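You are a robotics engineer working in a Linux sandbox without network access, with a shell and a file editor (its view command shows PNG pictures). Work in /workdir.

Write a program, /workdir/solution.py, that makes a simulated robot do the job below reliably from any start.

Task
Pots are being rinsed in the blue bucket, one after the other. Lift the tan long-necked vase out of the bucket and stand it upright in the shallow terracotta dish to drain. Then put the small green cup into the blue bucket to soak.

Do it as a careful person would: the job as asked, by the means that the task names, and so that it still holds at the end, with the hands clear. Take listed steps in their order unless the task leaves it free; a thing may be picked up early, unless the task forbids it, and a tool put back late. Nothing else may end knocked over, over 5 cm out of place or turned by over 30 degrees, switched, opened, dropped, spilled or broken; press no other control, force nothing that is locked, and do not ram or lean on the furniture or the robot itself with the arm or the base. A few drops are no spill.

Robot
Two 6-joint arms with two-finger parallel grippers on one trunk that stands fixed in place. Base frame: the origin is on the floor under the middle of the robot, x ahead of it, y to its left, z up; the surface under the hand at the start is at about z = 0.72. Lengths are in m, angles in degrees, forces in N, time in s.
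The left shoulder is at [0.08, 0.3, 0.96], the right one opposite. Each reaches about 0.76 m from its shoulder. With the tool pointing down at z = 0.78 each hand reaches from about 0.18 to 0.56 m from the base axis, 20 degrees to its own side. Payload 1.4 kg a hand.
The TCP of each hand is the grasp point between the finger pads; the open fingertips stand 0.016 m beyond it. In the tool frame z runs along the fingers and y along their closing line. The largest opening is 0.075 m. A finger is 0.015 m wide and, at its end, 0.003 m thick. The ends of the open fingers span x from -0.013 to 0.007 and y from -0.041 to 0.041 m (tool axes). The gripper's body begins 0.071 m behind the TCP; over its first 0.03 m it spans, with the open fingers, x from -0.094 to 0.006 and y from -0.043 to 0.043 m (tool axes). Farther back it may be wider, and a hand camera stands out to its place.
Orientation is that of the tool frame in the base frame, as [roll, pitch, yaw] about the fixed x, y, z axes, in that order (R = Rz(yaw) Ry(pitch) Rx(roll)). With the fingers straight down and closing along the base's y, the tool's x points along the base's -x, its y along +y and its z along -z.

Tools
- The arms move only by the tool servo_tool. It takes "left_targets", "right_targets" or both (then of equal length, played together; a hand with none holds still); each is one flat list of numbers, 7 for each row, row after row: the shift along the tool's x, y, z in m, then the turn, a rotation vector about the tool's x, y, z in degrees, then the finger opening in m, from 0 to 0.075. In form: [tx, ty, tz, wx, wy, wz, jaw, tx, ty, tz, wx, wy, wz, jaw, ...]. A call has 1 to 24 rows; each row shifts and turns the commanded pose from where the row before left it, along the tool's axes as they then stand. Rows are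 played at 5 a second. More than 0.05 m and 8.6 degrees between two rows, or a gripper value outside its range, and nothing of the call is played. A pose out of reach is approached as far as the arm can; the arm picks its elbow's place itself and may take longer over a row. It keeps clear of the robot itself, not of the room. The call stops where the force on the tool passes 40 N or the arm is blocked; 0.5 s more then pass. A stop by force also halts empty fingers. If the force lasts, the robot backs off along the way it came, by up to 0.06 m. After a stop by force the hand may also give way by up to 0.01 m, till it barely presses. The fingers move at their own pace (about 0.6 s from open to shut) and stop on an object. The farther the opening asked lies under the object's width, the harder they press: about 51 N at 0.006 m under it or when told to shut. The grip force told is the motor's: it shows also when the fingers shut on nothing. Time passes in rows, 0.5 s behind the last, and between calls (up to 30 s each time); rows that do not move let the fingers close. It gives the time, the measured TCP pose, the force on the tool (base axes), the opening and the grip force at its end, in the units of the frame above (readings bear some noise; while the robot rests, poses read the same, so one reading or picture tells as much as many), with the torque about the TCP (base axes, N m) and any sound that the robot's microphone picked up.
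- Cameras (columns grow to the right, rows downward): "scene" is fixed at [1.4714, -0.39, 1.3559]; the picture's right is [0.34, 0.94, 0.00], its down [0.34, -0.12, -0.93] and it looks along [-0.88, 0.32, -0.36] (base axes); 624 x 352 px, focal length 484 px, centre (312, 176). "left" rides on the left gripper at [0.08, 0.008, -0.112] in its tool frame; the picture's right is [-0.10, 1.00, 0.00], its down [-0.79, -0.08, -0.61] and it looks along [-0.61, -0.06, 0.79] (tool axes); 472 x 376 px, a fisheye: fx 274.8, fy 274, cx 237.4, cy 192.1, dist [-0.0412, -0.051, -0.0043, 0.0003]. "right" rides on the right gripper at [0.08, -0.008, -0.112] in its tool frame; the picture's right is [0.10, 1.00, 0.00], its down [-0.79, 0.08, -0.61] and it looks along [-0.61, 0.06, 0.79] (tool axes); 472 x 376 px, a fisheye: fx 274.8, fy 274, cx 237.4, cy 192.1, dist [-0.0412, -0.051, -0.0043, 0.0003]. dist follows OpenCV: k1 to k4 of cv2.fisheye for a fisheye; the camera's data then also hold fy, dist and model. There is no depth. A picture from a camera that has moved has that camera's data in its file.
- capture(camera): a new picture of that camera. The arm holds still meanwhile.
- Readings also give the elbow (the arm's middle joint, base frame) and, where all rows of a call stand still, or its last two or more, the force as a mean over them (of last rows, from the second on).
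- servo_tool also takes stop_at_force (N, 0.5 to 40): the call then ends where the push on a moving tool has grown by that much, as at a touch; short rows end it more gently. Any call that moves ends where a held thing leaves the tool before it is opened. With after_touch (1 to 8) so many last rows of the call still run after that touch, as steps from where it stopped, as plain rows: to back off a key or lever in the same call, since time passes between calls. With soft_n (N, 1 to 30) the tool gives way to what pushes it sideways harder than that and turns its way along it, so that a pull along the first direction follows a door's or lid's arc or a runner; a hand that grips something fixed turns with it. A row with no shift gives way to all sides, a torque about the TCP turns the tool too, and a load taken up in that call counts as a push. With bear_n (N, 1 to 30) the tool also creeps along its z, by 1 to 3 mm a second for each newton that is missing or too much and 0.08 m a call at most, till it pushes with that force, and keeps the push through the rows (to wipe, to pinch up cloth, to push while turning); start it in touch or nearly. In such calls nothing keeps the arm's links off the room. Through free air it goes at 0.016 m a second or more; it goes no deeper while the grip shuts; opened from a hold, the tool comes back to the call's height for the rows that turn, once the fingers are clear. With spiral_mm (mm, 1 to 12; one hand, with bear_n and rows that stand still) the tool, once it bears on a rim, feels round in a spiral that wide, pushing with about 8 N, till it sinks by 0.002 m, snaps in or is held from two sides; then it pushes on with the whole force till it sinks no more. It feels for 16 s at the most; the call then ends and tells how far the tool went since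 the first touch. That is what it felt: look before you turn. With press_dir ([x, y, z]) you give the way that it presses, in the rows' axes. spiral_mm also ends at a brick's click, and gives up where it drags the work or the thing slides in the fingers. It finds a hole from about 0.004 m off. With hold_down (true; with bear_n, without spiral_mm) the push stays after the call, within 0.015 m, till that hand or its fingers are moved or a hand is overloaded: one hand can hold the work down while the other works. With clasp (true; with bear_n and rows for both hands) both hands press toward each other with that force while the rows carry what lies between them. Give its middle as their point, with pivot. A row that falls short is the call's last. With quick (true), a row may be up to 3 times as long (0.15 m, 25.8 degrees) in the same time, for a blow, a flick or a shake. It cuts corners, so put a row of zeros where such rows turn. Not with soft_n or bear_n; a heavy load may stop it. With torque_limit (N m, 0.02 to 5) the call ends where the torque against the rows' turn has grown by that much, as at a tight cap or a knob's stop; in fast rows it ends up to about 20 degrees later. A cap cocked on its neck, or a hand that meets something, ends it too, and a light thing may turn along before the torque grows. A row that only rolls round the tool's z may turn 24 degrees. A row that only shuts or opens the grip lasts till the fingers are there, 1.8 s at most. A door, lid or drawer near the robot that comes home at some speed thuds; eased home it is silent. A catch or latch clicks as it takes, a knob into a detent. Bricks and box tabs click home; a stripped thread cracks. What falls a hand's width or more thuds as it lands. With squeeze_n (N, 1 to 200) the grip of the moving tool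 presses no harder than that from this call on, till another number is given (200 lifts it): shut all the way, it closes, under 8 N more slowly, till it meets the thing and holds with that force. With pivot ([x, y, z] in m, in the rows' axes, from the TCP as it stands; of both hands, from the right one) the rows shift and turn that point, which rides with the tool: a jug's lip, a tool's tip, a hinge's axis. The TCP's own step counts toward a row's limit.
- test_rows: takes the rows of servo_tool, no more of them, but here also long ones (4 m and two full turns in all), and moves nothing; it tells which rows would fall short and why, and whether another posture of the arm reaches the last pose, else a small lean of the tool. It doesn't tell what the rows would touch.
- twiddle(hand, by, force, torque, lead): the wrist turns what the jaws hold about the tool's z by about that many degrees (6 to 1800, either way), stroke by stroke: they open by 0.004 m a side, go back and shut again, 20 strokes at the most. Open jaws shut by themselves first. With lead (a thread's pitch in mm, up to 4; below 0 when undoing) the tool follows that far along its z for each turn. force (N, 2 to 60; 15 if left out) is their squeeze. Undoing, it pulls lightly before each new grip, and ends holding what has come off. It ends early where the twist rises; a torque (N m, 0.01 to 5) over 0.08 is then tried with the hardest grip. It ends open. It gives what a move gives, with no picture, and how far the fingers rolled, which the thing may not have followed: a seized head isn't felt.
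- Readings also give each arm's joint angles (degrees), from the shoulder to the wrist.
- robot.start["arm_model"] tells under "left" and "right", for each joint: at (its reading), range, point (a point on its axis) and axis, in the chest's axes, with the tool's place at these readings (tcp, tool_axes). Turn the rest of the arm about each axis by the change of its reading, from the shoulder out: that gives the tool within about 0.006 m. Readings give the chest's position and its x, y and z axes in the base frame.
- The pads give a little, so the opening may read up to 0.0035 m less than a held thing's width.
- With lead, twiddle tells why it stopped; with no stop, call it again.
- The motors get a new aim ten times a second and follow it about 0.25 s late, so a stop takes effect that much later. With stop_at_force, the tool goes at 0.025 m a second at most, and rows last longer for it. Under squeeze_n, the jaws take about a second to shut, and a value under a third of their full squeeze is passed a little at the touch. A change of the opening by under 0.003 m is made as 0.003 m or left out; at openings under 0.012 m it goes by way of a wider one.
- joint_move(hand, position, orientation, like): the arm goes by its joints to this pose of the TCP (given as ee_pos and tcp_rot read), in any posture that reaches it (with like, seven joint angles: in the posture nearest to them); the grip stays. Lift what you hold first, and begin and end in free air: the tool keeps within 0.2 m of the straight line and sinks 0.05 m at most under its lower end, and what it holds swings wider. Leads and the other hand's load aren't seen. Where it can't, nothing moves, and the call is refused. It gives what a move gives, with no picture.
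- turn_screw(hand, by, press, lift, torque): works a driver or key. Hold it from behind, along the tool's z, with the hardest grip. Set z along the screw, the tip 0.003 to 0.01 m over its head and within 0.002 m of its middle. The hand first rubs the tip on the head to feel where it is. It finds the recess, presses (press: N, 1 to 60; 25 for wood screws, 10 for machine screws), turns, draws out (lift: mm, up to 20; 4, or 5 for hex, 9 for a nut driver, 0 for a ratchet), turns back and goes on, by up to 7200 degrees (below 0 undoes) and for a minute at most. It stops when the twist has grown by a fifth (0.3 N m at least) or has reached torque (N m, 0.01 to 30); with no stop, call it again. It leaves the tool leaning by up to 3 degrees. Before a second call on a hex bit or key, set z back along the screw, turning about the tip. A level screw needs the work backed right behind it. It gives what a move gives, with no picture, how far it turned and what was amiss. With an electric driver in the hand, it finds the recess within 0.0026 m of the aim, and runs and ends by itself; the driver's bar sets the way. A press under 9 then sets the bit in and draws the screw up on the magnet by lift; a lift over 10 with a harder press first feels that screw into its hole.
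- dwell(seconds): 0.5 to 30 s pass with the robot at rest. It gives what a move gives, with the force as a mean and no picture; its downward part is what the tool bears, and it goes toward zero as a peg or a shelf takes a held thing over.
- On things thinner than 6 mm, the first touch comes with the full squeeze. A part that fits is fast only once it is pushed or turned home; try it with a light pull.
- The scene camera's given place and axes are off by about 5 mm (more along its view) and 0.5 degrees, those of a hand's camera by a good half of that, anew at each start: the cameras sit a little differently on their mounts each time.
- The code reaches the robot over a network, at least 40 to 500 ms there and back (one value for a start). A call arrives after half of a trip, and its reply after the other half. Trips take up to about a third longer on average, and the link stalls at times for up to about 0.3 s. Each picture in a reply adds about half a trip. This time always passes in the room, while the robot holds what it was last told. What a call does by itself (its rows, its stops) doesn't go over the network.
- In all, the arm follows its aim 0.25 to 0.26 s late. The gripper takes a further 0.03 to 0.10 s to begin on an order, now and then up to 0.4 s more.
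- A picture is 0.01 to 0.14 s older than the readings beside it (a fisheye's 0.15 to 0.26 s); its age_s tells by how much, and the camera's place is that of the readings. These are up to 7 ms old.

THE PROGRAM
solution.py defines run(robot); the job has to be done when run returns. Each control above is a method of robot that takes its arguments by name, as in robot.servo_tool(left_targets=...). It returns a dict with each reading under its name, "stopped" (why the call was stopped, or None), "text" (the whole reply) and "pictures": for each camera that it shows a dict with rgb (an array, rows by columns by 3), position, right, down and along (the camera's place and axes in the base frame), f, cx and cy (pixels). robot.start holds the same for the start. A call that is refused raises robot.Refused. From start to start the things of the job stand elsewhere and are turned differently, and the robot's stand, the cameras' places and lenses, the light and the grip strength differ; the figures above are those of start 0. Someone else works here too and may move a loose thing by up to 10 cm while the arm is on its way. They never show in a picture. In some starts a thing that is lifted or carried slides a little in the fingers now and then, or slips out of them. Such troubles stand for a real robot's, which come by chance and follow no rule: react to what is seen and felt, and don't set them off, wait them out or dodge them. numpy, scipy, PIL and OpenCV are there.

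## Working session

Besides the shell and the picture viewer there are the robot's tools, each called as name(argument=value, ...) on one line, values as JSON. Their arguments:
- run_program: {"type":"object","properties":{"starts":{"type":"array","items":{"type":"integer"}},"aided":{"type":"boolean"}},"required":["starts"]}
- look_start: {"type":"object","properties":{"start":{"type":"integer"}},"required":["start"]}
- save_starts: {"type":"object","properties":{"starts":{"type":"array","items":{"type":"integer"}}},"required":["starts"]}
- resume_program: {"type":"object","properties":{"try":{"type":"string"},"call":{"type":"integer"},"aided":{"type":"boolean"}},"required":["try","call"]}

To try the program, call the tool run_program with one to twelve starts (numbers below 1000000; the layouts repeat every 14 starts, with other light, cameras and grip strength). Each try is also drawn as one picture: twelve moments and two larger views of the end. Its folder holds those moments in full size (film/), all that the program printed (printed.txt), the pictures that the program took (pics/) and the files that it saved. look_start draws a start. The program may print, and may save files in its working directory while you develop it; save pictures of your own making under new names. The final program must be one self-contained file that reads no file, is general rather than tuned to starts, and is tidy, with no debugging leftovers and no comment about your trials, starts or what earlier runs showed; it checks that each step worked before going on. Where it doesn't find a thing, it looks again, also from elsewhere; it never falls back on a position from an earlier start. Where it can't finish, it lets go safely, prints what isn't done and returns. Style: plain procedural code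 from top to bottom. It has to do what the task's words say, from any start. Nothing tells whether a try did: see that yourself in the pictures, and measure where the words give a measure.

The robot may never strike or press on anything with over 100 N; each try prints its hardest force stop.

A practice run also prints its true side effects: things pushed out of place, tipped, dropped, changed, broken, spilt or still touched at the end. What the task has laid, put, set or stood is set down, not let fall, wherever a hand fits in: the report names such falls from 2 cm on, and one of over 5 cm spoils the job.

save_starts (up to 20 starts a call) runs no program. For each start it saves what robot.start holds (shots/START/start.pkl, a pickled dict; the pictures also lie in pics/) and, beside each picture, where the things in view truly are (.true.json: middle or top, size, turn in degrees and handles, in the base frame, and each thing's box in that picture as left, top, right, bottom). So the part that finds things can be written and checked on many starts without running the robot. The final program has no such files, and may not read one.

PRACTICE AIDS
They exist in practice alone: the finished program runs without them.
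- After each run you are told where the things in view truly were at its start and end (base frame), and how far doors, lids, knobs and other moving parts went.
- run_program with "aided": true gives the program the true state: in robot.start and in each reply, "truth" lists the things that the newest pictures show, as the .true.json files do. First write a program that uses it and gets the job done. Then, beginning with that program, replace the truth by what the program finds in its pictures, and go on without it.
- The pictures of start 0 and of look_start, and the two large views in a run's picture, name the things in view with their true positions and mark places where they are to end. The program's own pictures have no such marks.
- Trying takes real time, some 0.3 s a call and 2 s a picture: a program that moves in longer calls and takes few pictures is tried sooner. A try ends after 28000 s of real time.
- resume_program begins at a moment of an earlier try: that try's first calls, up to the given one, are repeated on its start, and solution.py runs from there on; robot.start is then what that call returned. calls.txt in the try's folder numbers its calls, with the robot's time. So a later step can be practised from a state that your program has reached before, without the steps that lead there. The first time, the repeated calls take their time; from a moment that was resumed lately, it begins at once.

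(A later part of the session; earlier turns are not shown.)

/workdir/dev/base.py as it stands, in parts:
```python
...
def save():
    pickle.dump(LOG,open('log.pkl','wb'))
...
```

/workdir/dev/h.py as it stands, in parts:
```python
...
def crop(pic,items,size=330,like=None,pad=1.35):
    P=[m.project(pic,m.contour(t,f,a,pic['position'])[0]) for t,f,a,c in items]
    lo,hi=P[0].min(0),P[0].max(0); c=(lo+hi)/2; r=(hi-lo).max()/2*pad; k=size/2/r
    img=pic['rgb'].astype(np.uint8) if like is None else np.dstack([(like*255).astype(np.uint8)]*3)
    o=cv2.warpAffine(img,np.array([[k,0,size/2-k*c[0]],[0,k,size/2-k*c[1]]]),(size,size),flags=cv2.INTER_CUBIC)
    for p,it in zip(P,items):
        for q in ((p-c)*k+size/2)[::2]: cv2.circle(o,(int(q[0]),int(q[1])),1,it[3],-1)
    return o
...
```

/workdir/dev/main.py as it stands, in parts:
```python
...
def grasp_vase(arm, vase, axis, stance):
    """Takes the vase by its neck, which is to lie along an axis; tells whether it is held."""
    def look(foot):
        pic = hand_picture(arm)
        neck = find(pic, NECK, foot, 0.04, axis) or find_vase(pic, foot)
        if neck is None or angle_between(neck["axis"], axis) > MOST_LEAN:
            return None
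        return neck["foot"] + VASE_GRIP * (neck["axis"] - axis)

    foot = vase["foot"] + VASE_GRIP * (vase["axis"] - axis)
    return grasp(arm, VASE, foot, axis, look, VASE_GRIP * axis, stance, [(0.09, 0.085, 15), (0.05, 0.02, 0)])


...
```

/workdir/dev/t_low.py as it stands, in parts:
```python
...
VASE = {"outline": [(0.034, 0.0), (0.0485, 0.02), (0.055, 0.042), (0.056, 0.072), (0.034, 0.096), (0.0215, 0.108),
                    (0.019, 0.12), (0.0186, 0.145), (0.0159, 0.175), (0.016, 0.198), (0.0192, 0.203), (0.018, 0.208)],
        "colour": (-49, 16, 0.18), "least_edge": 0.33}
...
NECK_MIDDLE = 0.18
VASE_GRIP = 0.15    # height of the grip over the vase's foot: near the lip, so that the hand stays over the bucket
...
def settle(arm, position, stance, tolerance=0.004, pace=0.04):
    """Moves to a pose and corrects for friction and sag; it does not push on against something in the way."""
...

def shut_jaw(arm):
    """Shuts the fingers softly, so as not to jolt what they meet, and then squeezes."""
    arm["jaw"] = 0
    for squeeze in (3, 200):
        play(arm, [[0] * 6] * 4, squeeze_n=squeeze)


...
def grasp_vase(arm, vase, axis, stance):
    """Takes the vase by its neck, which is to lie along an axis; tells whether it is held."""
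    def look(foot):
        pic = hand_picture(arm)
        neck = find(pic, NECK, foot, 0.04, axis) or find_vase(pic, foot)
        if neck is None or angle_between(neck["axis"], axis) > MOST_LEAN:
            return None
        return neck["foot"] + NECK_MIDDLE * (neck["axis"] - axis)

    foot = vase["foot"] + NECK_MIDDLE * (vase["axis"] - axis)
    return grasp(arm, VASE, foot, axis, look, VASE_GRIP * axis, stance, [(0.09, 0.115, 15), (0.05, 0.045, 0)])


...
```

run_program(starts=[16,37,48,54,57], aided=true)

```text
start 16: the program ran to its end; ended at 39 s after 21 calls; force stops 0; side effects: none; picture: runs/040_start16/film.png
truly, at the start (base frame, m): long-necked vase middle [0.45, 0.017, 0.829], turned -90.0 degrees; terracotta dish middle [0.404, 0.234, 0.74], turned -30.0 degrees; green cup middle [0.583, -0.138, 0.751], turned -8.0 degrees; small slop tub middle [0.45, 0.019, 0.795], turned -90.0 degrees; wooden rib middle [0.433, -0.4, 0.723], turned -90.0 degrees; wooden modeling stick middle [0.595, -0.391, 0.724], turned -85.0 degrees; water pail middle [0.678, 0.358, 0.907], turned -90.0 degrees; rubber kidney rib middle [0.629, -0.233, 0.723], turned -110.0 degrees; banding wheel head middle [0.73, -0.421, 0.796], turned to -0.0 degrees (shut 0.0, open 360.0); throwing sponge middle [0.63, -0.04, 0.732]; wheel speed knob middle [0.672, 0.565, 0.836], turned to 0.0 degrees (shut 0.0, open 200.0); banding wheel middle [0.73, -0.421, 0.749], turned -90.0 degrees; small porcelain lump middle [0.75, 0.101, 0.75]; wheel direction switch middle [0.653, 0.647, 0.828], turned to 14.0 degrees (shut 14.0, open -14.0)
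truly, at the end (base frame, m): long-necked vase middle [0.45, 0.017, 0.829], turned -90.0 degrees; terracotta dish middle [0.404, 0.234, 0.74], turned -30.0 degrees; green cup middle [0.583, -0.138, 0.751], turned -8.0 degrees; small slop tub middle [0.45, 0.019, 0.795], turned -90.0 degrees; wooden rib middle [0.433, -0.4, 0.723], turned -90.0 degrees; wooden modeling stick middle [0.595, -0.391, 0.724], turned -85.0 degrees; rubber kidney rib middle [0.629, -0.233, 0.723], turned -110.0 degrees; banding wheel head middle [0.73, -0.421, 0.796], turned to -0.0 degrees (shut 0.0, open 360.0); throwing sponge middle [0.63, -0.04, 0.732]; banding wheel middle [0.73, -0.421, 0.749], turned -90.0 degrees; water pail middle [0.678, 0.358, 0.907], turned -90.0 degrees
truly, parts that move: banding wheel head turns from 0 (shut) to 360 (open) degrees: -0 at the start, -0 to -0 on the way, -0 at the end; wheel speed knob turns from 0 (shut) to 200 (open) degrees: 0 at the start, 0 to 0 on the way, 0 at the end; wheel direction switch turns from 14 (shut) to -14 (open) degrees: 14 at the start, 14 to 14 on the way, 14 at the end
Not done: the vase is not standing in the dish, and the cup is not in the bucket.

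start 37: the program ran to its end; ended at 30 s after 19 calls; force stops 0; side effects: none; picture: runs/040_start37/film.png
truly, at the start (base frame, m): long-necked vase middle [0.442, -0.032, 0.829], turned -90.0 degrees; terracotta dish middle [0.571, 0.198, 0.74], turned -57.0 degrees; green cup middle [0.612, -0.182, 0.751], turned 45.0 degrees; small slop tub middle [0.442, -0.03, 0.795], turned -90.0 degrees; wooden rib middle [0.425, -0.449, 0.723], turned -90.0 degrees; rubber kidney rib middle [0.621, -0.282, 0.723], turned -110.0 degrees; wooden modeling stick middle [0.587, -0.44, 0.724], turned -85.0 degrees; water pail middle [0.728, 0.358, 0.907], turned -90.0 degrees; banding wheel head middle [0.722, -0.47, 0.796], turned to -0.0 degrees (shut 0.0, open 360.0); banding wheel middle [0.722, -0.47, 0.749], turned -90.0 degrees; throwing sponge middle [0.68, -0.04, 0.732]; wheel speed knob middle [0.722, 0.565, 0.836], turned to 0.0 degrees (shut 0.0, open 200.0)
truly, at the end (base frame, m): long-necked vase middle [0.442, -0.032, 0.829], turned -90.0 degrees; terracotta dish middle [0.571, 0.198, 0.74], turned -57.0 degrees; green cup middle [0.612, -0.182, 0.751], turned 45.0 degrees; small slop tub middle [0.442, -0.03, 0.795], turned -90.0 degrees; wooden rib middle [0.425, -0.449, 0.723], turned -90.0 degrees; rubber kidney rib middle [0.621, -0.282, 0.723], turned -110.0 degrees; wooden modeling stick middle [0.587, -0.44, 0.724], turned -85.0 degrees; banding wheel head middle [0.722, -0.47, 0.796], turned to -0.0 degrees (shut 0.0, open 360.0); banding wheel middle [0.722, -0.47, 0.749], turned -90.0 degrees; throwing sponge middle [0.68, -0.04, 0.732]
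truly, parts that move: banding wheel head turns from 0 (shut) to 360 (open) degrees: -0 at the start, -0 to -0 on the way, -0 at the end; wheel speed knob turns from 0 (shut) to 200 (open) degrees: 0 at the start, 0 to 0 on the way, 0 at the end
Not done: the vase is not standing in the dish, and the cup is not in the bucket.

start 48: the program ran to its end; ended at 33 s after 19 calls; force stops 0; side effects: none; picture: runs/040_start48/film.png
truly, at the start (base frame, m): long-necked vase middle [0.5, 0.01, 0.829], turned -90.0 degrees; terracotta dish middle [0.475, 0.401, 0.74], turned -107.0 degrees; green cup middle [0.604, -0.227, 0.751], turned 82.0 degrees; small slop tub middle [0.5, 0.012, 0.795], turned -90.0 degrees; wooden rib middle [0.483, -0.407, 0.723], turned -90.0 degrees; wooden modeling stick middle [0.645, -0.398, 0.724], turned -85.0 degrees; rubber kidney rib middle [0.679, -0.24, 0.723], turned -110.0 degrees; water pail middle [0.728, 0.358, 0.907], turned -90.0 degrees; throwing sponge middle [0.68, -0.04, 0.732]; banding wheel head middle [0.78, -0.428, 0.796], turned to -0.0 degrees (shut 0.0, open 360.0); wheel speed knob middle [0.722, 0.565, 0.836], turned to 0.0 degrees (shut 0.0, open 200.0); banding wheel middle [0.78, -0.428, 0.749], turned -90.0 degrees
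truly, at the end (base frame, m): long-necked vase middle [0.5, 0.01, 0.829], turned -90.0 degrees; terracotta dish middle [0.475, 0.401, 0.74], turned -107.0 degrees; green cup middle [0.604, -0.227, 0.751], turned 82.0 degrees; small slop tub middle [0.5, 0.012, 0.795], turned -90.0 degrees; wooden rib middle [0.483, -0.407, 0.723], turned -90.0 degrees; wooden modeling stick middle [0.645, -0.398, 0.724], turned -85.0 degrees; rubber kidney rib middle [0.679, -0.24, 0.723], turned -110.0 degrees; throwing sponge middle [0.68, -0.04, 0.732]; banding wheel middle [0.78, -0.428, 0.749], turned -90.0 degrees; water pail middle [0.728, 0.358, 0.907], turned -90.0 degrees
truly, parts that move: banding wheel head turns from 0 (shut) to 360 (open) degrees: -0 at the start, -0 to -0 on the way, -0 at the end; wheel speed knob turns from 0 (shut) to 200 (open) degrees: 0 at the start, 0 to 0 on the way, 0 at the end
Not done: the vase is not standing in the dish, and the cup is not in the bucket.

start 54: the program ran to its end; ended at 33 s after 20 calls; force stops 0; side effects: none; picture: runs/040_start54/film.png
truly, at the start (base frame, m): long-necked vase middle [0.5, 0.02, 0.829], turned -90.0 degrees; terracotta dish middle [0.519, 0.24, 0.74], turned -163.0 degrees; green cup middle [0.609, -0.227, 0.751], turned 95.0 degrees; small slop tub middle [0.5, 0.022, 0.795], turned -90.0 degrees; wooden rib middle [0.483, -0.397, 0.723], turned -90.0 degrees; wooden modeling stick middle [0.645, -0.388, 0.724], turned -85.0 degrees; rubber kidney rib middle [0.679, -0.23, 0.723], turned -110.0 degrees; water pail middle [0.728, 0.358, 0.907], turned -90.0 degrees; banding wheel head middle [0.78, -0.418, 0.796], turned to -0.0 degrees (shut 0.0, open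 360.0); throwing sponge middle [0.68, -0.04, 0.732]; wheel speed knob middle [0.722, 0.565, 0.836], turned to 0.0 degrees (shut 0.0, open 200.0); banding wheel middle [0.78, -0.418, 0.749], turned -90.0 degrees
truly, at the end (base frame, m): long-necked vase middle [0.5, 0.02, 0.829], turned -90.0 degrees; terracotta dish middle [0.519, 0.24, 0.74], turned -163.0 degrees; green cup middle [0.609, -0.227, 0.751], turned 95.0 degrees; small slop tub middle [0.5, 0.022, 0.795], turned -90.0 degrees; wooden rib middle [0.483, -0.397, 0.723], turned -90.0 degrees; wooden modeling stick middle [0.645, -0.388, 0.724], turned -85.0 degrees; rubber kidney rib middle [0.679, -0.23, 0.723], turned -110.0 degrees; banding wheel head middle [0.78, -0.418, 0.796], turned to -0.0 degrees (shut 0.0, open 360.0); throwing sponge middle [0.68, -0.04, 0.732]; banding wheel middle [0.78, -0.418, 0.749], turned -90.0 degrees; water pail middle [0.728, 0.358, 0.907], turned -90.0 degrees
truly, parts that move: banding wheel head turns from 0 (shut) to 360 (open) degrees: -0 at the start, -0 to -0 on the way, -0 at the end; wheel speed knob turns from 0 (shut) to 200 (open) degrees: 0 at the start, 0 to 0 on the way, 0 at the end
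Not done: the vase is not standing in the dish, and the cup is not in the bucket.

start 57: the program ran to its end; ended at 38 s after 22 calls; force stops 0; side effects: none; picture: runs/040_start57/film.png
truly, at the start (base frame, m): long-necked vase middle [0.45, -0.001, 0.829], turned -90.0 degrees; terracotta dish middle [0.416, 0.343, 0.74], turned -22.0 degrees; green cup middle [0.641, -0.112, 0.751], turned -72.0 degrees; small slop tub middle [0.45, 0.001, 0.795], turned -90.0 degrees; wooden rib middle [0.433, -0.418, 0.723], turned -90.0 degrees; wooden modeling stick middle [0.595, -0.409, 0.724], turned -85.0 degrees; rubber kidney rib middle [0.629, -0.251, 0.723], turned -110.0 degrees; water pail middle [0.678, 0.358, 0.907], turned -90.0 degrees; banding wheel head middle [0.73, -0.439, 0.796], turned to -0.0 degrees (shut 0.0, open 360.0); throwing sponge middle [0.63, -0.04, 0.732]; wheel speed knob middle [0.672, 0.565, 0.836], turned to 0.0 degrees (shut 0.0, open 200.0); banding wheel middle [0.73, -0.439, 0.749], turned -90.0 degrees; small porcelain lump middle [0.75, 0.101, 0.75]; wheel direction switch middle [0.653, 0.647, 0.828], turned to 14.0 degrees (shut 14.0, open -14.0)
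truly, at the end (base frame, m): long-necked vase middle [0.45, -0.001, 0.829], turned -90.0 degrees; terracotta dish middle [0.416, 0.343, 0.74], turned -22.0 degrees; green cup middle [0.641, -0.112, 0.751], turned -72.0 degrees; small slop tub middle [0.45, 0.001, 0.795], turned -90.0 degrees; wooden rib middle [0.433, -0.418, 0.723], turned -90.0 degrees; wooden modeling stick middle [0.595, -0.409, 0.724], turned -85.0 degrees; rubber kidney rib middle [0.629, -0.251, 0.723], turned -110.0 degrees; banding wheel head middle [0.73, -0.439, 0.796], turned to -0.0 degrees (shut 0.0, open 360.0); throwing sponge middle [0.63, -0.04, 0.732]; banding wheel middle [0.73, -0.439, 0.749], turned -90.0 degrees; water pail middle [0.678, 0.358, 0.907], turned -90.0 degrees
truly, parts that move: banding wheel head turns from 0 (shut) to 360 (open) degrees: -0 at the start, -0 to -0 on the way, -0 at the end; wheel speed knob turns from 0 (shut) to 200 (open) degrees: 0 at the start, 0 to 0 on the way, 0 at the end; wheel direction switch turns from 14 (shut) to -14 (open) degrees: 14 at the start, 14 to 14 on the way, 14 at the end
Not done: the vase is not standing in the dish, and the cup is not in the bucket.
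```

```bash
cd /workdir; dev/tr 040_start16 150 | tail -22; python3 - <<'E'
from PIL import Image
import glob
fs=[]
for s in (16,54):
    fs+=sorted(glob.glob('/workdir/runs/040_start%d/pics/*left.png'%s))[-3:]
ims=[Image.open(f).convert('RGB') for f in fs]
w,h=ims[0].size;cols=3
S=Image.new('RGB',(w*cols,h*2))
for i,im in enumerate(ims): S.paste(im,((i%cols)*w,(i//cols)*h))
S.save('dev/z.png')
E
```

```text
 find NECK: [0.447 0.027 0.731] err [-4. 10. 6.] ax [-0.1 -0.3] e1.00 f0.99 d5.0
 find NECK: [0.423 0.047 0.733] err [-12. 17. 6.] ax [ 8.3 -7.3] e0.88 f0.99 d6.8
 => find_neck_in (array([0.446, 0.03 , 0.731]), array([ 0. , -0.02, 1. ]))
 => find_vase (array([0.446, 0.03 , 0.731]), array([ 0. , -0.02, 1. ]))
 9 16.5 grasp_vase/grasp/travel/settle l 0.373 0.075 0.995 lag -1 -1 2 o0.0750 Fz1
 find NECK: [0.448 0.024 0.726] err [-2. 7. 1.] ax [-0.3 0. ] e1.00 f0.99 d5.0
 11 19.7 grasp_vase/grasp/settle l 0.405 0.050 0.928 lag -0 2 -5 o0.0750 Fz2
 12 21.0 grasp_vase/grasp/settle l 0.405 0.052 0.919 lag 1 2 -2 o0.0750 Fz1
 find NECK: [0.449 0.022 0.722] err [ 0. 5. -3.] ax [0.8 0.4] e1.00 f0.99 d3.9
 14 24.1 grasp_vase/grasp/settle l 0.448 0.027 0.869 lag 4 -2 0 o0.0750 Fz2
 15 25.4 grasp_vase/grasp/settle l 0.455 0.022 0.873 lag 1 -1 -1 o0.0750 Fz1
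 16 26.7 grasp_vase/grasp/settle l 0.454 0.022 0.873 lag -2 0 -3 o0.0750 Fz1
 17 27.9 grasp_vase/grasp/settle l 0.453 0.021 0.873 lag -3 2 -4 o0.0750 Fz0
 find NECK: NONE
 find BUCKET: NONE
 find VASE: NONE
 => find_vase None
 19 33.5 grasp_vase/grasp l 0.449 0.024 0.973 lag 0 -1 10 o0.0750 Fz-3
 => grasp False
 => drain_vase False
 20 35.0 park/travel l 0.449 0.025 1.002 lag 0 -1 9 o0.0750 Fz-3
 21 39.1 park/travel/settle l 0.303 0.374 1.026 lag 1 -1 2 o0.0750 Fz-3
```

View /workdir/dev/z.png

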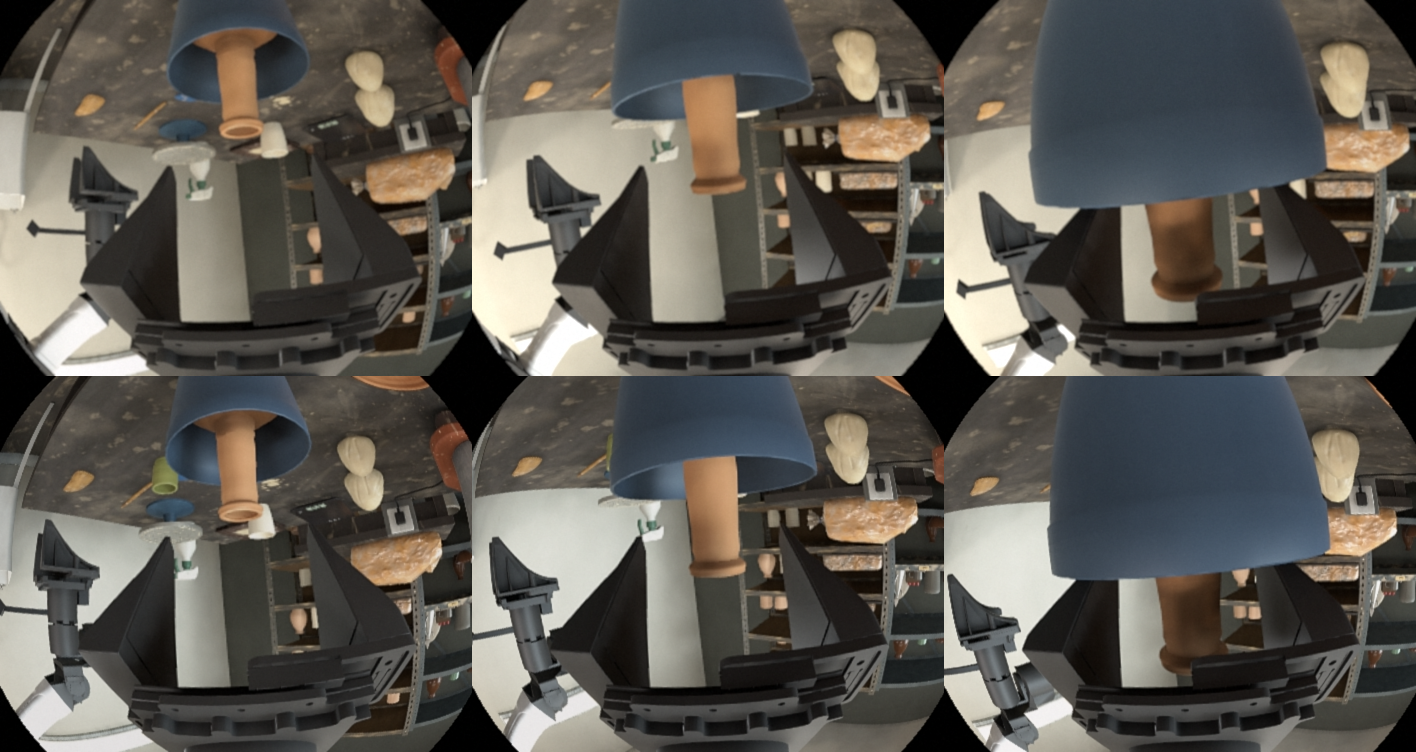

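```bash
cd /workdir; python3 - <<'E'
s=open('dev/t_low.py').read()
s=s.replace('[(0.09, 0.115, 15), (0.05, 0.045, 0)]','[(0.09, 0.085, 15), (0.05, 0.02, 0)]').replace('look, VASE_GRIP * axis, stance','look, NECK_MIDDLE * axis, stance')
s=s.replace("""            shut_jaw(arm)
            arm["held"]""","""            if thing is VASE:
                offset = VASE_GRIP * axis
                settle(arm, foot + offset, stance, 0.003, 0.02)
            shut_jaw(arm)
            arm["held"]""")
open('dev/t_low.py','w').write(s)
E
cat dev/t_low.py dev/wrap.py > solution.py
```

```text
(no output)
```

run_program(starts=[16,37,48,54,57], aided=true)

```text
start 16: the program ran to its end; ended at 112 s after 74 calls; force stops 0; side effects: none; picture: runs/041_start16/film.png
truly, at the start (base frame, m): long-necked vase middle [0.45, 0.017, 0.829], turned -90.0 degrees; terracotta dish middle [0.404, 0.234, 0.74], turned -30.0 degrees; green cup middle [0.583, -0.138, 0.751], turned -8.0 degrees; small slop tub middle [0.45, 0.019, 0.795], turned -90.0 degrees; wooden rib middle [0.433, -0.4, 0.723], turned -90.0 degrees; wooden modeling stick middle [0.595, -0.391, 0.724], turned -85.0 degrees; water pail middle [0.678, 0.358, 0.907], turned -90.0 degrees; rubber kidney rib middle [0.629, -0.233, 0.723], turned -110.0 degrees; banding wheel head middle [0.73, -0.421, 0.796], turned to -0.0 degrees (shut 0.0, open 360.0); throwing sponge middle [0.63, -0.04, 0.732]; wheel speed knob middle [0.672, 0.565, 0.836], turned to 0.0 degrees (shut 0.0, open 200.0); banding wheel middle [0.73, -0.421, 0.749], turned -90.0 degrees; small porcelain lump middle [0.75, 0.101, 0.75]; wheel direction switch middle [0.653, 0.647, 0.828], turned to 14.0 degrees (shut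 14.0, open -14.0)
truly, at the end (base frame, m): long-necked vase middle [0.403, 0.247, 0.831], turned -58.0 degrees; terracotta dish middle [0.404, 0.234, 0.74], turned -30.0 degrees; green cup middle [0.583, -0.138, 0.751], turned -8.0 degrees; small slop tub middle [0.45, 0.019, 0.795], turned -90.0 degrees; wooden rib middle [0.433, -0.4, 0.723], turned -90.0 degrees; wooden modeling stick middle [0.595, -0.391, 0.724], turned -85.0 degrees; rubber kidney rib middle [0.629, -0.233, 0.723], turned -110.0 degrees; banding wheel head middle [0.73, -0.421, 0.796], turned to -0.0 degrees (shut 0.0, open 360.0); throwing sponge middle [0.63, -0.04, 0.732]; banding wheel middle [0.73, -0.421, 0.749], turned -90.0 degrees; water pail middle [0.678, 0.358, 0.907], turned -90.0 degrees
truly, parts that move: banding wheel head turns from 0 (shut) to 360 (open) degrees: -0 at the start, -0 to -0 on the way, -0 at the end; wheel speed knob turns from 0 (shut) to 200 (open) degrees: 0 at the start, 0 to 0 on the way, 0 at the end; wheel direction switch turns from 14 (shut) to -14 (open) degrees: 14 at the start, 14 to 14 on the way, 14 at the end
Not done: the vase is not standing in the dish, and the cup is not in the bucket.

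start 37: the program ran to its end; ended at 92 s after 74 calls; force stops 0; side effects: none; picture: runs/041_start37/film.png
truly, at the start (base frame, m): long-necked vase middle [0.442, -0.032, 0.829], turned -90.0 degrees; terracotta dish middle [0.571, 0.198, 0.74], turned -57.0 degrees; green cup middle [0.612, -0.182, 0.751], turned 45.0 degrees; small slop tub middle [0.442, -0.03, 0.795], turned -90.0 degrees; wooden rib middle [0.425, -0.449, 0.723], turned -90.0 degrees; rubber kidney rib middle [0.621, -0.282, 0.723], turned -110.0 degrees; wooden modeling stick middle [0.587, -0.44, 0.724], turned -85.0 degrees; water pail middle [0.728, 0.358, 0.907], turned -90.0 degrees; banding wheel head middle [0.722, -0.47, 0.796], turned to -0.0 degrees (shut 0.0, open 360.0); banding wheel middle [0.722, -0.47, 0.749], turned -90.0 degrees; throwing sponge middle [0.68, -0.04, 0.732]; wheel speed knob middle [0.722, 0.565, 0.836], turned to 0.0 degrees (shut 0.0, open 200.0)
truly, at the end (base frame, m): long-necked vase middle [0.566, 0.199, 0.831], turned -60.0 degrees; terracotta dish middle [0.571, 0.198, 0.74], turned -57.0 degrees; green cup middle [0.612, -0.182, 0.751], turned 45.0 degrees; small slop tub middle [0.442, -0.03, 0.795], turned -90.0 degrees; wooden rib middle [0.425, -0.449, 0.723], turned -90.0 degrees; rubber kidney rib middle [0.621, -0.282, 0.723], turned -110.0 degrees; wooden modeling stick middle [0.587, -0.44, 0.724], turned -85.0 degrees; banding wheel head middle [0.722, -0.47, 0.796], turned to -0.0 degrees (shut 0.0, open 360.0); banding wheel middle [0.722, -0.47, 0.749], turned -90.0 degrees; throwing sponge middle [0.68, -0.04, 0.732]
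truly, parts that move: banding wheel head turns from 0 (shut) to 360 (open) degrees: -0 at the start, -0 to -0 on the way, -0 at the end; wheel speed knob turns from 0 (shut) to 200 (open) degrees: 0 at the start, 0 to 0 on the way, 0 at the end
Not done: the vase is not standing in the dish, and the cup is not in the bucket.

start 48: the program ran to its end; ended at 54 s after 36 calls; force stops 0; side effects: spilled 3 ml or g; something was spilt; long-necked vase was let fall 4 cm into its place; picture: runs/041_start48/film.png
truly, at the start (base frame, m): long-necked vase middle [0.5, 0.01, 0.829], turned -90.0 degrees; terracotta dish middle [0.475, 0.401, 0.74], turned -107.0 degrees; green cup middle [0.604, -0.227, 0.751], turned 82.0 degrees; small slop tub middle [0.5, 0.012, 0.795], turned -90.0 degrees; wooden rib middle [0.483, -0.407, 0.723], turned -90.0 degrees; wooden modeling stick middle [0.645, -0.398, 0.724], turned -85.0 degrees; rubber kidney rib middle [0.679, -0.24, 0.723], turned -110.0 degrees; water pail middle [0.728, 0.358, 0.907], turned -90.0 degrees; throwing sponge middle [0.68, -0.04, 0.732]; banding wheel head middle [0.78, -0.428, 0.796], turned to -0.0 degrees (shut 0.0, open 360.0); wheel speed knob middle [0.722, 0.565, 0.836], turned to 0.0 degrees (shut 0.0, open 200.0); banding wheel middle [0.78, -0.428, 0.749], turned -90.0 degrees
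truly, at the end (base frame, m): long-necked vase middle [0.522, 0.027, 0.831], turned -89.0 degrees; terracotta dish middle [0.475, 0.401, 0.74], turned -107.0 degrees; green cup middle [0.604, -0.227, 0.751], turned 82.0 degrees; small slop tub middle [0.499, 0.015, 0.795], turned -91.0 degrees; wooden rib middle [0.483, -0.407, 0.723], turned -90.0 degrees; wooden modeling stick middle [0.645, -0.398, 0.724], turned -85.0 degrees; rubber kidney rib middle [0.679, -0.24, 0.723], turned -110.0 degrees; throwing sponge middle [0.68, -0.04, 0.732]; banding wheel middle [0.78, -0.428, 0.749], turned -90.0 degrees; water pail middle [0.728, 0.358, 0.907], turned -90.0 degrees
truly, parts that move: banding wheel head turns from 0 (shut) to 360 (open) degrees: -0 at the start, -0 to -0 on the way, -0 at the end; wheel speed knob turns from 0 (shut) to 200 (open) degrees: 0 at the start, 0 to 0 on the way, 0 at the end
Not done: the vase is not standing in the dish, and the cup is not in the bucket.

start 54: the program ran to its end; ended at 101 s after 75 calls; force stops 0; side effects: none; picture: runs/041_start54/film.png
truly, at the start (base frame, m): long-necked vase middle [0.5, 0.02, 0.829], turned -90.0 degrees; terracotta dish middle [0.519, 0.24, 0.74], turned -163.0 degrees; green cup middle [0.609, -0.227, 0.751], turned 95.0 degrees; small slop tub middle [0.5, 0.022, 0.795], turned -90.0 degrees; wooden rib middle [0.483, -0.397, 0.723], turned -90.0 degrees; wooden modeling stick middle [0.645, -0.388, 0.724], turned -85.0 degrees; rubber kidney rib middle [0.679, -0.23, 0.723], turned -110.0 degrees; water pail middle [0.728, 0.358, 0.907], turned -90.0 degrees; banding wheel head middle [0.78, -0.418, 0.796], turned to -0.0 degrees (shut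 0.0, open 360.0); throwing sponge middle [0.68, -0.04, 0.732]; wheel speed knob middle [0.722, 0.565, 0.836], turned to 0.0 degrees (shut 0.0, open 200.0); banding wheel middle [0.78, -0.418, 0.749], turned -90.0 degrees
truly, at the end (base frame, m): long-necked vase middle [0.523, 0.24, 0.831], turned -64.0 degrees; terracotta dish middle [0.519, 0.24, 0.74], turned -163.0 degrees; green cup middle [0.609, -0.227, 0.751], turned 95.0 degrees; small slop tub middle [0.5, 0.023, 0.795], turned -90.0 degrees; wooden rib middle [0.483, -0.397, 0.723], turned -90.0 degrees; wooden modeling stick middle [0.645, -0.388, 0.724], turned -85.0 degrees; rubber kidney rib middle [0.679, -0.23, 0.723], turned -110.0 degrees; banding wheel head middle [0.78, -0.418, 0.796], turned to -0.0 degrees (shut 0.0, open 360.0); throwing sponge middle [0.68, -0.04, 0.732]; banding wheel middle [0.78, -0.418, 0.749], turned -90.0 degrees; water pail middle [0.728, 0.358, 0.907], turned -90.0 degrees
truly, parts that move: banding wheel head turns from 0 (shut) to 360 (open) degrees: -0 at the start, -0 to -0 on the way, -0 at the end; wheel speed knob turns from 0 (shut) to 200 (open) degrees: 0 at the start, 0 to 0 on the way, 0 at the end
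Not done: the vase is not standing in the dish, and the cup is not in the bucket.

start 57: the program ran to its end; ended at 99 s after 74 calls; force stops 0; side effects: none; picture: runs/041_start57/film.png
truly, at the start (base frame, m): long-necked vase middle [0.45, -0.001, 0.829], turned -90.0 degrees; terracotta dish middle [0.416, 0.343, 0.74], turned -22.0 degrees; green cup middle [0.641, -0.112, 0.751], turned -72.0 degrees; small slop tub middle [0.45, 0.001, 0.795], turned -90.0 degrees; wooden rib middle [0.433, -0.418, 0.723], turned -90.0 degrees; wooden modeling stick middle [0.595, -0.409, 0.724], turned -85.0 degrees; rubber kidney rib middle [0.629, -0.251, 0.723], turned -110.0 degrees; water pail middle [0.678, 0.358, 0.907], turned -90.0 degrees; banding wheel head middle [0.73, -0.439, 0.796], turned to -0.0 degrees (shut 0.0, open 360.0); throwing sponge middle [0.63, -0.04, 0.732]; wheel speed knob middle [0.672, 0.565, 0.836], turned to 0.0 degrees (shut 0.0, open 200.0); banding wheel middle [0.73, -0.439, 0.749], turned -90.0 degrees; small porcelain lump middle [0.75, 0.101, 0.75]; wheel direction switch middle [0.653, 0.647, 0.828], turned to 14.0 degrees (shut 14.0, open -14.0)
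truly, at the end (base frame, m): long-necked vase middle [0.41, 0.346, 0.831], turned -44.0 degrees; terracotta dish middle [0.416, 0.343, 0.74], turned -22.0 degrees; green cup middle [0.641, -0.112, 0.751], turned -72.0 degrees; small slop tub middle [0.45, 0.001, 0.795], turned -90.0 degrees; wooden rib middle [0.433, -0.418, 0.723], turned -90.0 degrees; wooden modeling stick middle [0.595, -0.409, 0.724], turned -85.0 degrees; rubber kidney rib middle [0.629, -0.251, 0.723], turned -110.0 degrees; banding wheel head middle [0.73, -0.439, 0.796], turned to -0.0 degrees (shut 0.0, open 360.0); throwing sponge middle [0.63, -0.04, 0.732]; banding wheel middle [0.73, -0.439, 0.749], turned -90.0 degrees; water pail middle [0.678, 0.358, 0.907], turned -90.0 degrees
truly, parts that move: banding wheel head turns from 0 (shut) to 360 (open) degrees: -0 at the start, -0 to -0 on the way, -0 at the end; wheel speed knob turns from 0 (shut) to 200 (open) degrees: 0 at the start, 0 to 0 on the way, 0 at the end; wheel direction switch turns from 14 (shut) to -14 (open) degrees: 14 at the start, 14 to 14 on the way, 14 at the end; wheel power switch turns from 14 (shut) to -14 (open) degrees: 14 at the start, 14 to 14 on the way, 14 at the end
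Not done: the vase is not standing in the dish, and the cup is not in the bucket.
```

```bash
cd /workdir; python3 dev/ev.py 'runs/041*'; for s in 16 37 48 54 57; do echo -n "$s: "; grep -E "grip VASE" runs/041_start$s/trace.txt | awk '{printf "%s%s ", substr($4,3), ($5?"?":"")}'; echo; done; dev/tr 041_start48 150 | sed -n '/shut_jaw l/,+20p' | head -22; dev/tr 041_start54 150 | sed -n '/shut_jaw l/,+20p' | head -22
```

```text
041_start16 off 13 
041_start37 off 5 
041_start48 off 377 32:vase moved 15 20 -45 t27; 32:STOP; 33:vase moved 11 -5 -1 t28
041_start54 off 4 45:vase slide -5 t2 z0.932
041_start57 off 7 
16: 1501? 1661 1656 1655 1656 1652 1657 1657 1658 1707 
37: 1869 1865? 1863? 1861? 1861? 1651 1657 1659 1656? 1656? 
48: 1659 
54: 1859 1860? 1666 1661 1661? 1651 1651 1651? 1653? 1650? 
57: 1515? 1513? 1507? 1662 1657 1656? 1656 1678 1663 1691 
 21 32.9 grasp_vase/grasp/shut_jaw l 0.503 0.011 0.869 lag -0 1 -6 o0.0393 Fz1
 22 34.4 grasp_vase/grasp/shut_jaw l 0.503 0.011 0.869 lag -0 1 -6 o0.0386 Fz1
 => grasp True
 23 35.4 lift/climb l 0.503 0.011 0.869 lag -0 1 2 o0.0386 Fz-2
 24 36.4 lift/climb l 0.500 0.013 0.870 lag 2 -1 9 o0.0386 Fz-3 vase(0.497 0.013 z0.721 t4)
 25 37.5 lift/climb l 0.500 0.013 0.873 lag 5 -3 14 o0.0386 Fz-4 vase(0.497 0.013 z0.724 t4)
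 26 38.8 lift/climb l 0.500 0.013 0.876 lag 7 -5 19 o0.0386 Fz-3 vase(0.497 0.013 z0.727 t4)
 27 39.9 lift/climb l 0.499 0.012 0.878 lag 10 -5 26 o0.0386 Fz-5 vase(0.496 0.012 z0.728 t4)
 28 40.9 lift/climb l 0.500 0.013 0.881 lag 13 -7 31 o0.0386 Fz-6 vase(0.495 0.012 z0.731 t4)
 29 41.9 lift/climb l 0.501 0.013 0.883 lag 14 -8 37 o0.0384 Fz-6 vase(0.497 0.013 z0.733 t4)
 30 43.4 lift/climb l 0.500 0.013 0.900 lag 17 -9 45 o0.0384 Fz-8 vase(0.496 0.012 z0.749 t4)
 grip VASE len 0.1659 
 32 45.3 lift/climb l 0.515 0.005 0.960 lag 3 -2 11 o0.0000 Fz-3 vase(0.511 0.032 z0.704 t27) tub(0.499 0.015 z0.720 t0) STOP stopped in row 4 (left h
 => lift False
 33 47.1 let_go/set_jaw l 0.515 0.005 0.959 lag 0 -0 1 o0.0745 Fz0 vase(0.522 0.027 z0.703 t28)
 34 49.6 let_go l 0.483 0.026 1.041 lag -1 0 9 o0.0745 Fz-3
 => drain_vase False
 35 53.4 park/travel/settle l 0.303 0.372 1.028 lag -0 -0 1 o0.0745 Fz-0
 36 54.4 park/travel/settle l 0.300 0.372 1.023 lag -1 -0 -2 o0.0745 Fz3
 19 31.4 grasp_vase/grasp/shut_jaw l 0.493 0.016 0.884 lag -0 2 -5 o0.0393 Fz2
 20 32.9 grasp_vase/grasp/shut_jaw l 0.493 0.016 0.884 lag -1 1 -5 o0.0389 Fz2
 => grasp True
 21 34.1 lift/climb l 0.494 0.016 0.885 lag -1 1 2 o0.0389 Fz-2
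 22 35.2 lift/climb l 0.491 0.017 0.886 lag 2 -0 9 o0.0389 Fz-4 vase(0.496 0.023 z0.722 t4)
 23 36.3 lift/climb l 0.491 0.018 0.889 lag 4 -2 14 o0.0389 Fz-4 vase(0.497 0.023 z0.724 t4)
 24 37.4 lift/climb l 0.492 0.018 0.892 lag 6 -4 19 o0.0389 Fz-4 vase(0.497 0.023 z0.726 t4)
 25 38.6 lift/climb l 0.492 0.018 0.894 lag 7 -6 26 o0.0389 Fz-5 vase(0.496 0.023 z0.728 t4)
 26 39.7 lift/climb l 0.490 0.018 0.897 lag 10 -7 31 o0.0386 Fz-5 vase(0.496 0.024 z0.730 t4)
 27 41.2 lift/climb l 0.490 0.018 0.911 lag 13 -9 42 o0.0386 Fz-7 vase(0.495 0.024 z0.744 t4)
 grip VASE len 0.1859 
 29 43.3 lift/climb l 0.491 0.018 0.930 lag 15 -10 48 o0.0386 Fz-8 vase(0.496 0.024 z0.763 t4) tub(0.500 0.023 z0.720 t0)
 grip VASE len 0.1860 NOFIT?
 31 45.2 lift/climb l 0.494 0.016 0.954 lag 13 -9 50 o0.0386 Fz-7 vase(0.500 0.021 z0.788 t2)
 grip VASE len 0.1666 
 33 47.1 lift/climb l 0.494 0.016 0.979 lag 12 -9 49 o0.0386 Fz-8 vase(0.501 0.020 z0.814 t2)
 grip VASE len 0.1661 
 35 49.0 lift/climb l 0.495 0.015 1.004 lag 10 -8 49 o0.0386 Fz-6 vase(0.501 0.019 z0.838 t2)
 grip VASE len 0.1661 NOFIT?
 37 50.9 lift/climb l 0.495 0.014 1.029 lag 9 -7 50 o0.0386 Fz-7 vase(0.501 0.019 z0.863 t2)
 grip VASE len 0.1651 
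```

```bash
cd /workdir; for s in 16 37 48 11 23 25 54 57; do for d in runs/*_start$s; do [ -f $d/trace.txt ] && echo "$(basename $d) Lgrips=$(grep -cE 'shut_jaw l|grasp_vase/set_jaw l .*o0.03' $d/trace.txt) Rgrips=$(grep -cE 'shut_jaw r|grasp_cup/set_jaw r .*o0.0[45]' $d/trace.txt) $(grep -oE '^ *[0-9]+ +[0-9.]+ .*(left|right) hand\): the held' $d/trace.txt | awk '{printf "%s@%s(%s) ", $1,$2,$4}')"; done; done
```

```text
008_start16 Lgrips=0 Rgrips=0 25@37.8(l) 50@78.6(l) 
019_start16 Lgrips=0 Rgrips=0 
040_start16 Lgrips=0 Rgrips=0 
041_start16 Lgrips=0 Rgrips=0 
018_start37 Lgrips=0 Rgrips=0 27@33.4(l) 59@72.6(l) 
019_start37 Lgrips=0 Rgrips=0 
040_start37 Lgrips=0 Rgrips=0 
041_start37 Lgrips=0 Rgrips=0 
037_start48 Lgrips=0 Rgrips=0 26@32.8(l) 
038_start48 Lgrips=0 Rgrips=0 84@109.6(r) 
040_start48 Lgrips=0 Rgrips=0 
041_start48 Lgrips=0 Rgrips=0 32@45.3(l) 
008_start11 Lgrips=0 Rgrips=0 
010_start11 Lgrips=0 Rgrips=0 83@116.4(0.552) 
011_start23 Lgrips=0 Rgrips=0 80@90.3(r) 111@127.6(r) 
018_start23 Lgrips=0 Rgrips=0 
011_start25 Lgrips=0 Rgrips=0 
018_start25 Lgrips=0 Rgrips=0 83@135.6(r) 
039_start54 Lgrips=0 Rgrips=0 27@39.1(l) 
040_start54 Lgrips=0 Rgrips=0 
041_start54 Lgrips=0 Rgrips=0 
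039_start57 Lgrips=0 Rgrips=0 36@47.5(l) 
040_start57 Lgrips=0 Rgrips=0 
041_start57 Lgrips=0 Rgrips=0 
```

```bash
cd /workdir; for s in 52 61 55 58 62; do echo "== $s"; grep -E "STOP|=> (grasp|lift|lower|cup_in|vase_in|enter|stand)|grip CUP" runs/039_start$s/trace.txt | sed 's/  */ /g' | cut -c1-110 | sed -E 's/ax .*\]//; s/ e[0-9.]+ f[0-9.]+ d[0-9.]+//; s/grip CUP len //' | tr '\n' ';'; echo; done
```

```text
== 52
 => grasp True; => lift True; => lower -0.006; => stand_vase True; => vase_in_dish True; => grasp True; 89 131.5 lift/climb r 0.563 -0.141 0.822 lag 3 1 14 o0.0000 Fz-3 STOP stopped in row 4 (right hand): the held; => lift False; => grasp True; 0.0541 ;114 172.7 lift/climb r 0.571 -0.132 0.847 lag 2 2 11 o0.0040 Fz-0 STOP stopped in row 4 (right hand): the held; => lift False; => grasp True;137 212.0 lift/climb r 0.566 -0.133 0.820 lag 4 1 10 o0.0000 Fz0 STOP stopped in row 4 (right hand): the held ; => lift False; => grasp True; 0.0568 ; 0.0573 ; 0.0555 ; 0.0559 ; 0.0559 ; 0.0564 ; 0.0566 ; => lift True; 0.0563 ; 0.0557 ; 0.0558 ; => enter_bucket [ 0.413 -0.026 0.724]; => lower 0.007; => cup_in_bucket True;
== 61
 => grasp True; => lift True; => lower -0.006; => stand_vase True; => vase_in_dish True; => grasp True; 0.0561 ; 0.0568 ; 95 129.8 lift/climb r 0.610 -0.159 0.888 lag 2 0 9 o0.0000 Fz-0 STOP stopped in row 4 (right hand): the held ; => lift False; => grasp True; 0.0302 ; 0.0306 ; 0.0305 ; 0.0305 ; 0.0300 ; 0.0301 ; 0.0301 ; => lift True; 0.0454 ; 0.0459 ; 0.0462 ; => enter_bucket [ 0.423 -0.069 0.726]; => lower 0.017; 0.0466 ; 0.0459 ; 0.0466 ; => enter_bucket [ 0.423 -0.069 0.727]; => lower 0.014; => cup_in_bucket True;
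== 55
 => grasp True; => lift True; => lower -0.002; => stand_vase True; => vase_in_dish True; => grasp False; => grasp False; => grasp False; => grasp False; => grasp False; => grasp False; => grasp False;
== 58
 => grasp True; => lift True; => lower 0.0; => stand_vase True; => vase_in_dish True; => grasp True; 0.0586 ; 0.0581 ; 0.0583 ; 0.0586 ; 0.0584 ; 0.0584 ; 0.0589 ; => lift True; 0.0603 ; 0.0597 ; 0.0599 ; => enter_bucket [0.455 0.021 0.718]; => lower 0.005; => cup_in_bucket True;
== 62
 => grasp True; => lift True; => lower -0.005; => stand_vase True; => vase_in_dish True; => grasp False; => grasp True; 0.0587 ; 0.0581 ; 0.0587 ; 0.0592 ; 0.0589 ; 0.0597 ; 0.0602 ; => lift True; 0.0610 ; 0.0614 ; 0.0610 ; => enter_bucket [0.501 0.012 0.717]; => lower 0.002; => cup_in_bucket True;
```

```bash
cd /workdir; ls runs/041_start48 runs/041_start48/film; python3 - <<'E'
from PIL import Image
import glob
fs=[sorted(glob.glob('/workdir/runs/039_start%d/pics/*right.png'%s))[-1] for s in (51,54,57)]
ims=[Image.open(f).convert('RGB').resize((708,564),Image.LANCZOS) for f in fs]
im=Image.open(sorted(glob.glob('/workdir/runs/039_start55/pics/*right.png'))[5]).convert('RGB').crop((280,0,472,153)).resize((708,564),Image.LANCZOS)
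ims.append(im)
S=Image.new('RGB',(1416,1128))
for i,im in enumerate(ims): S.paste(im.point(lambda v:int(255*(v/255)**0.7)),((i%2)*708,(i//2)*564))
S.save('dev/z.png')
E
```

```text
runs/041_start48:
calls.txt
film
film.png
log.pkl
pics
printed.txt
solution.py
trace.txt

runs/041_start48/film:
00_0s.png
01_0s.png
02_1s.png
03_8s.png
04_9s.png
05_17s.png
06_28s.png
07_33s.png
08_39s.png
09_45s.png
10_53s.png
11_54s.png
```

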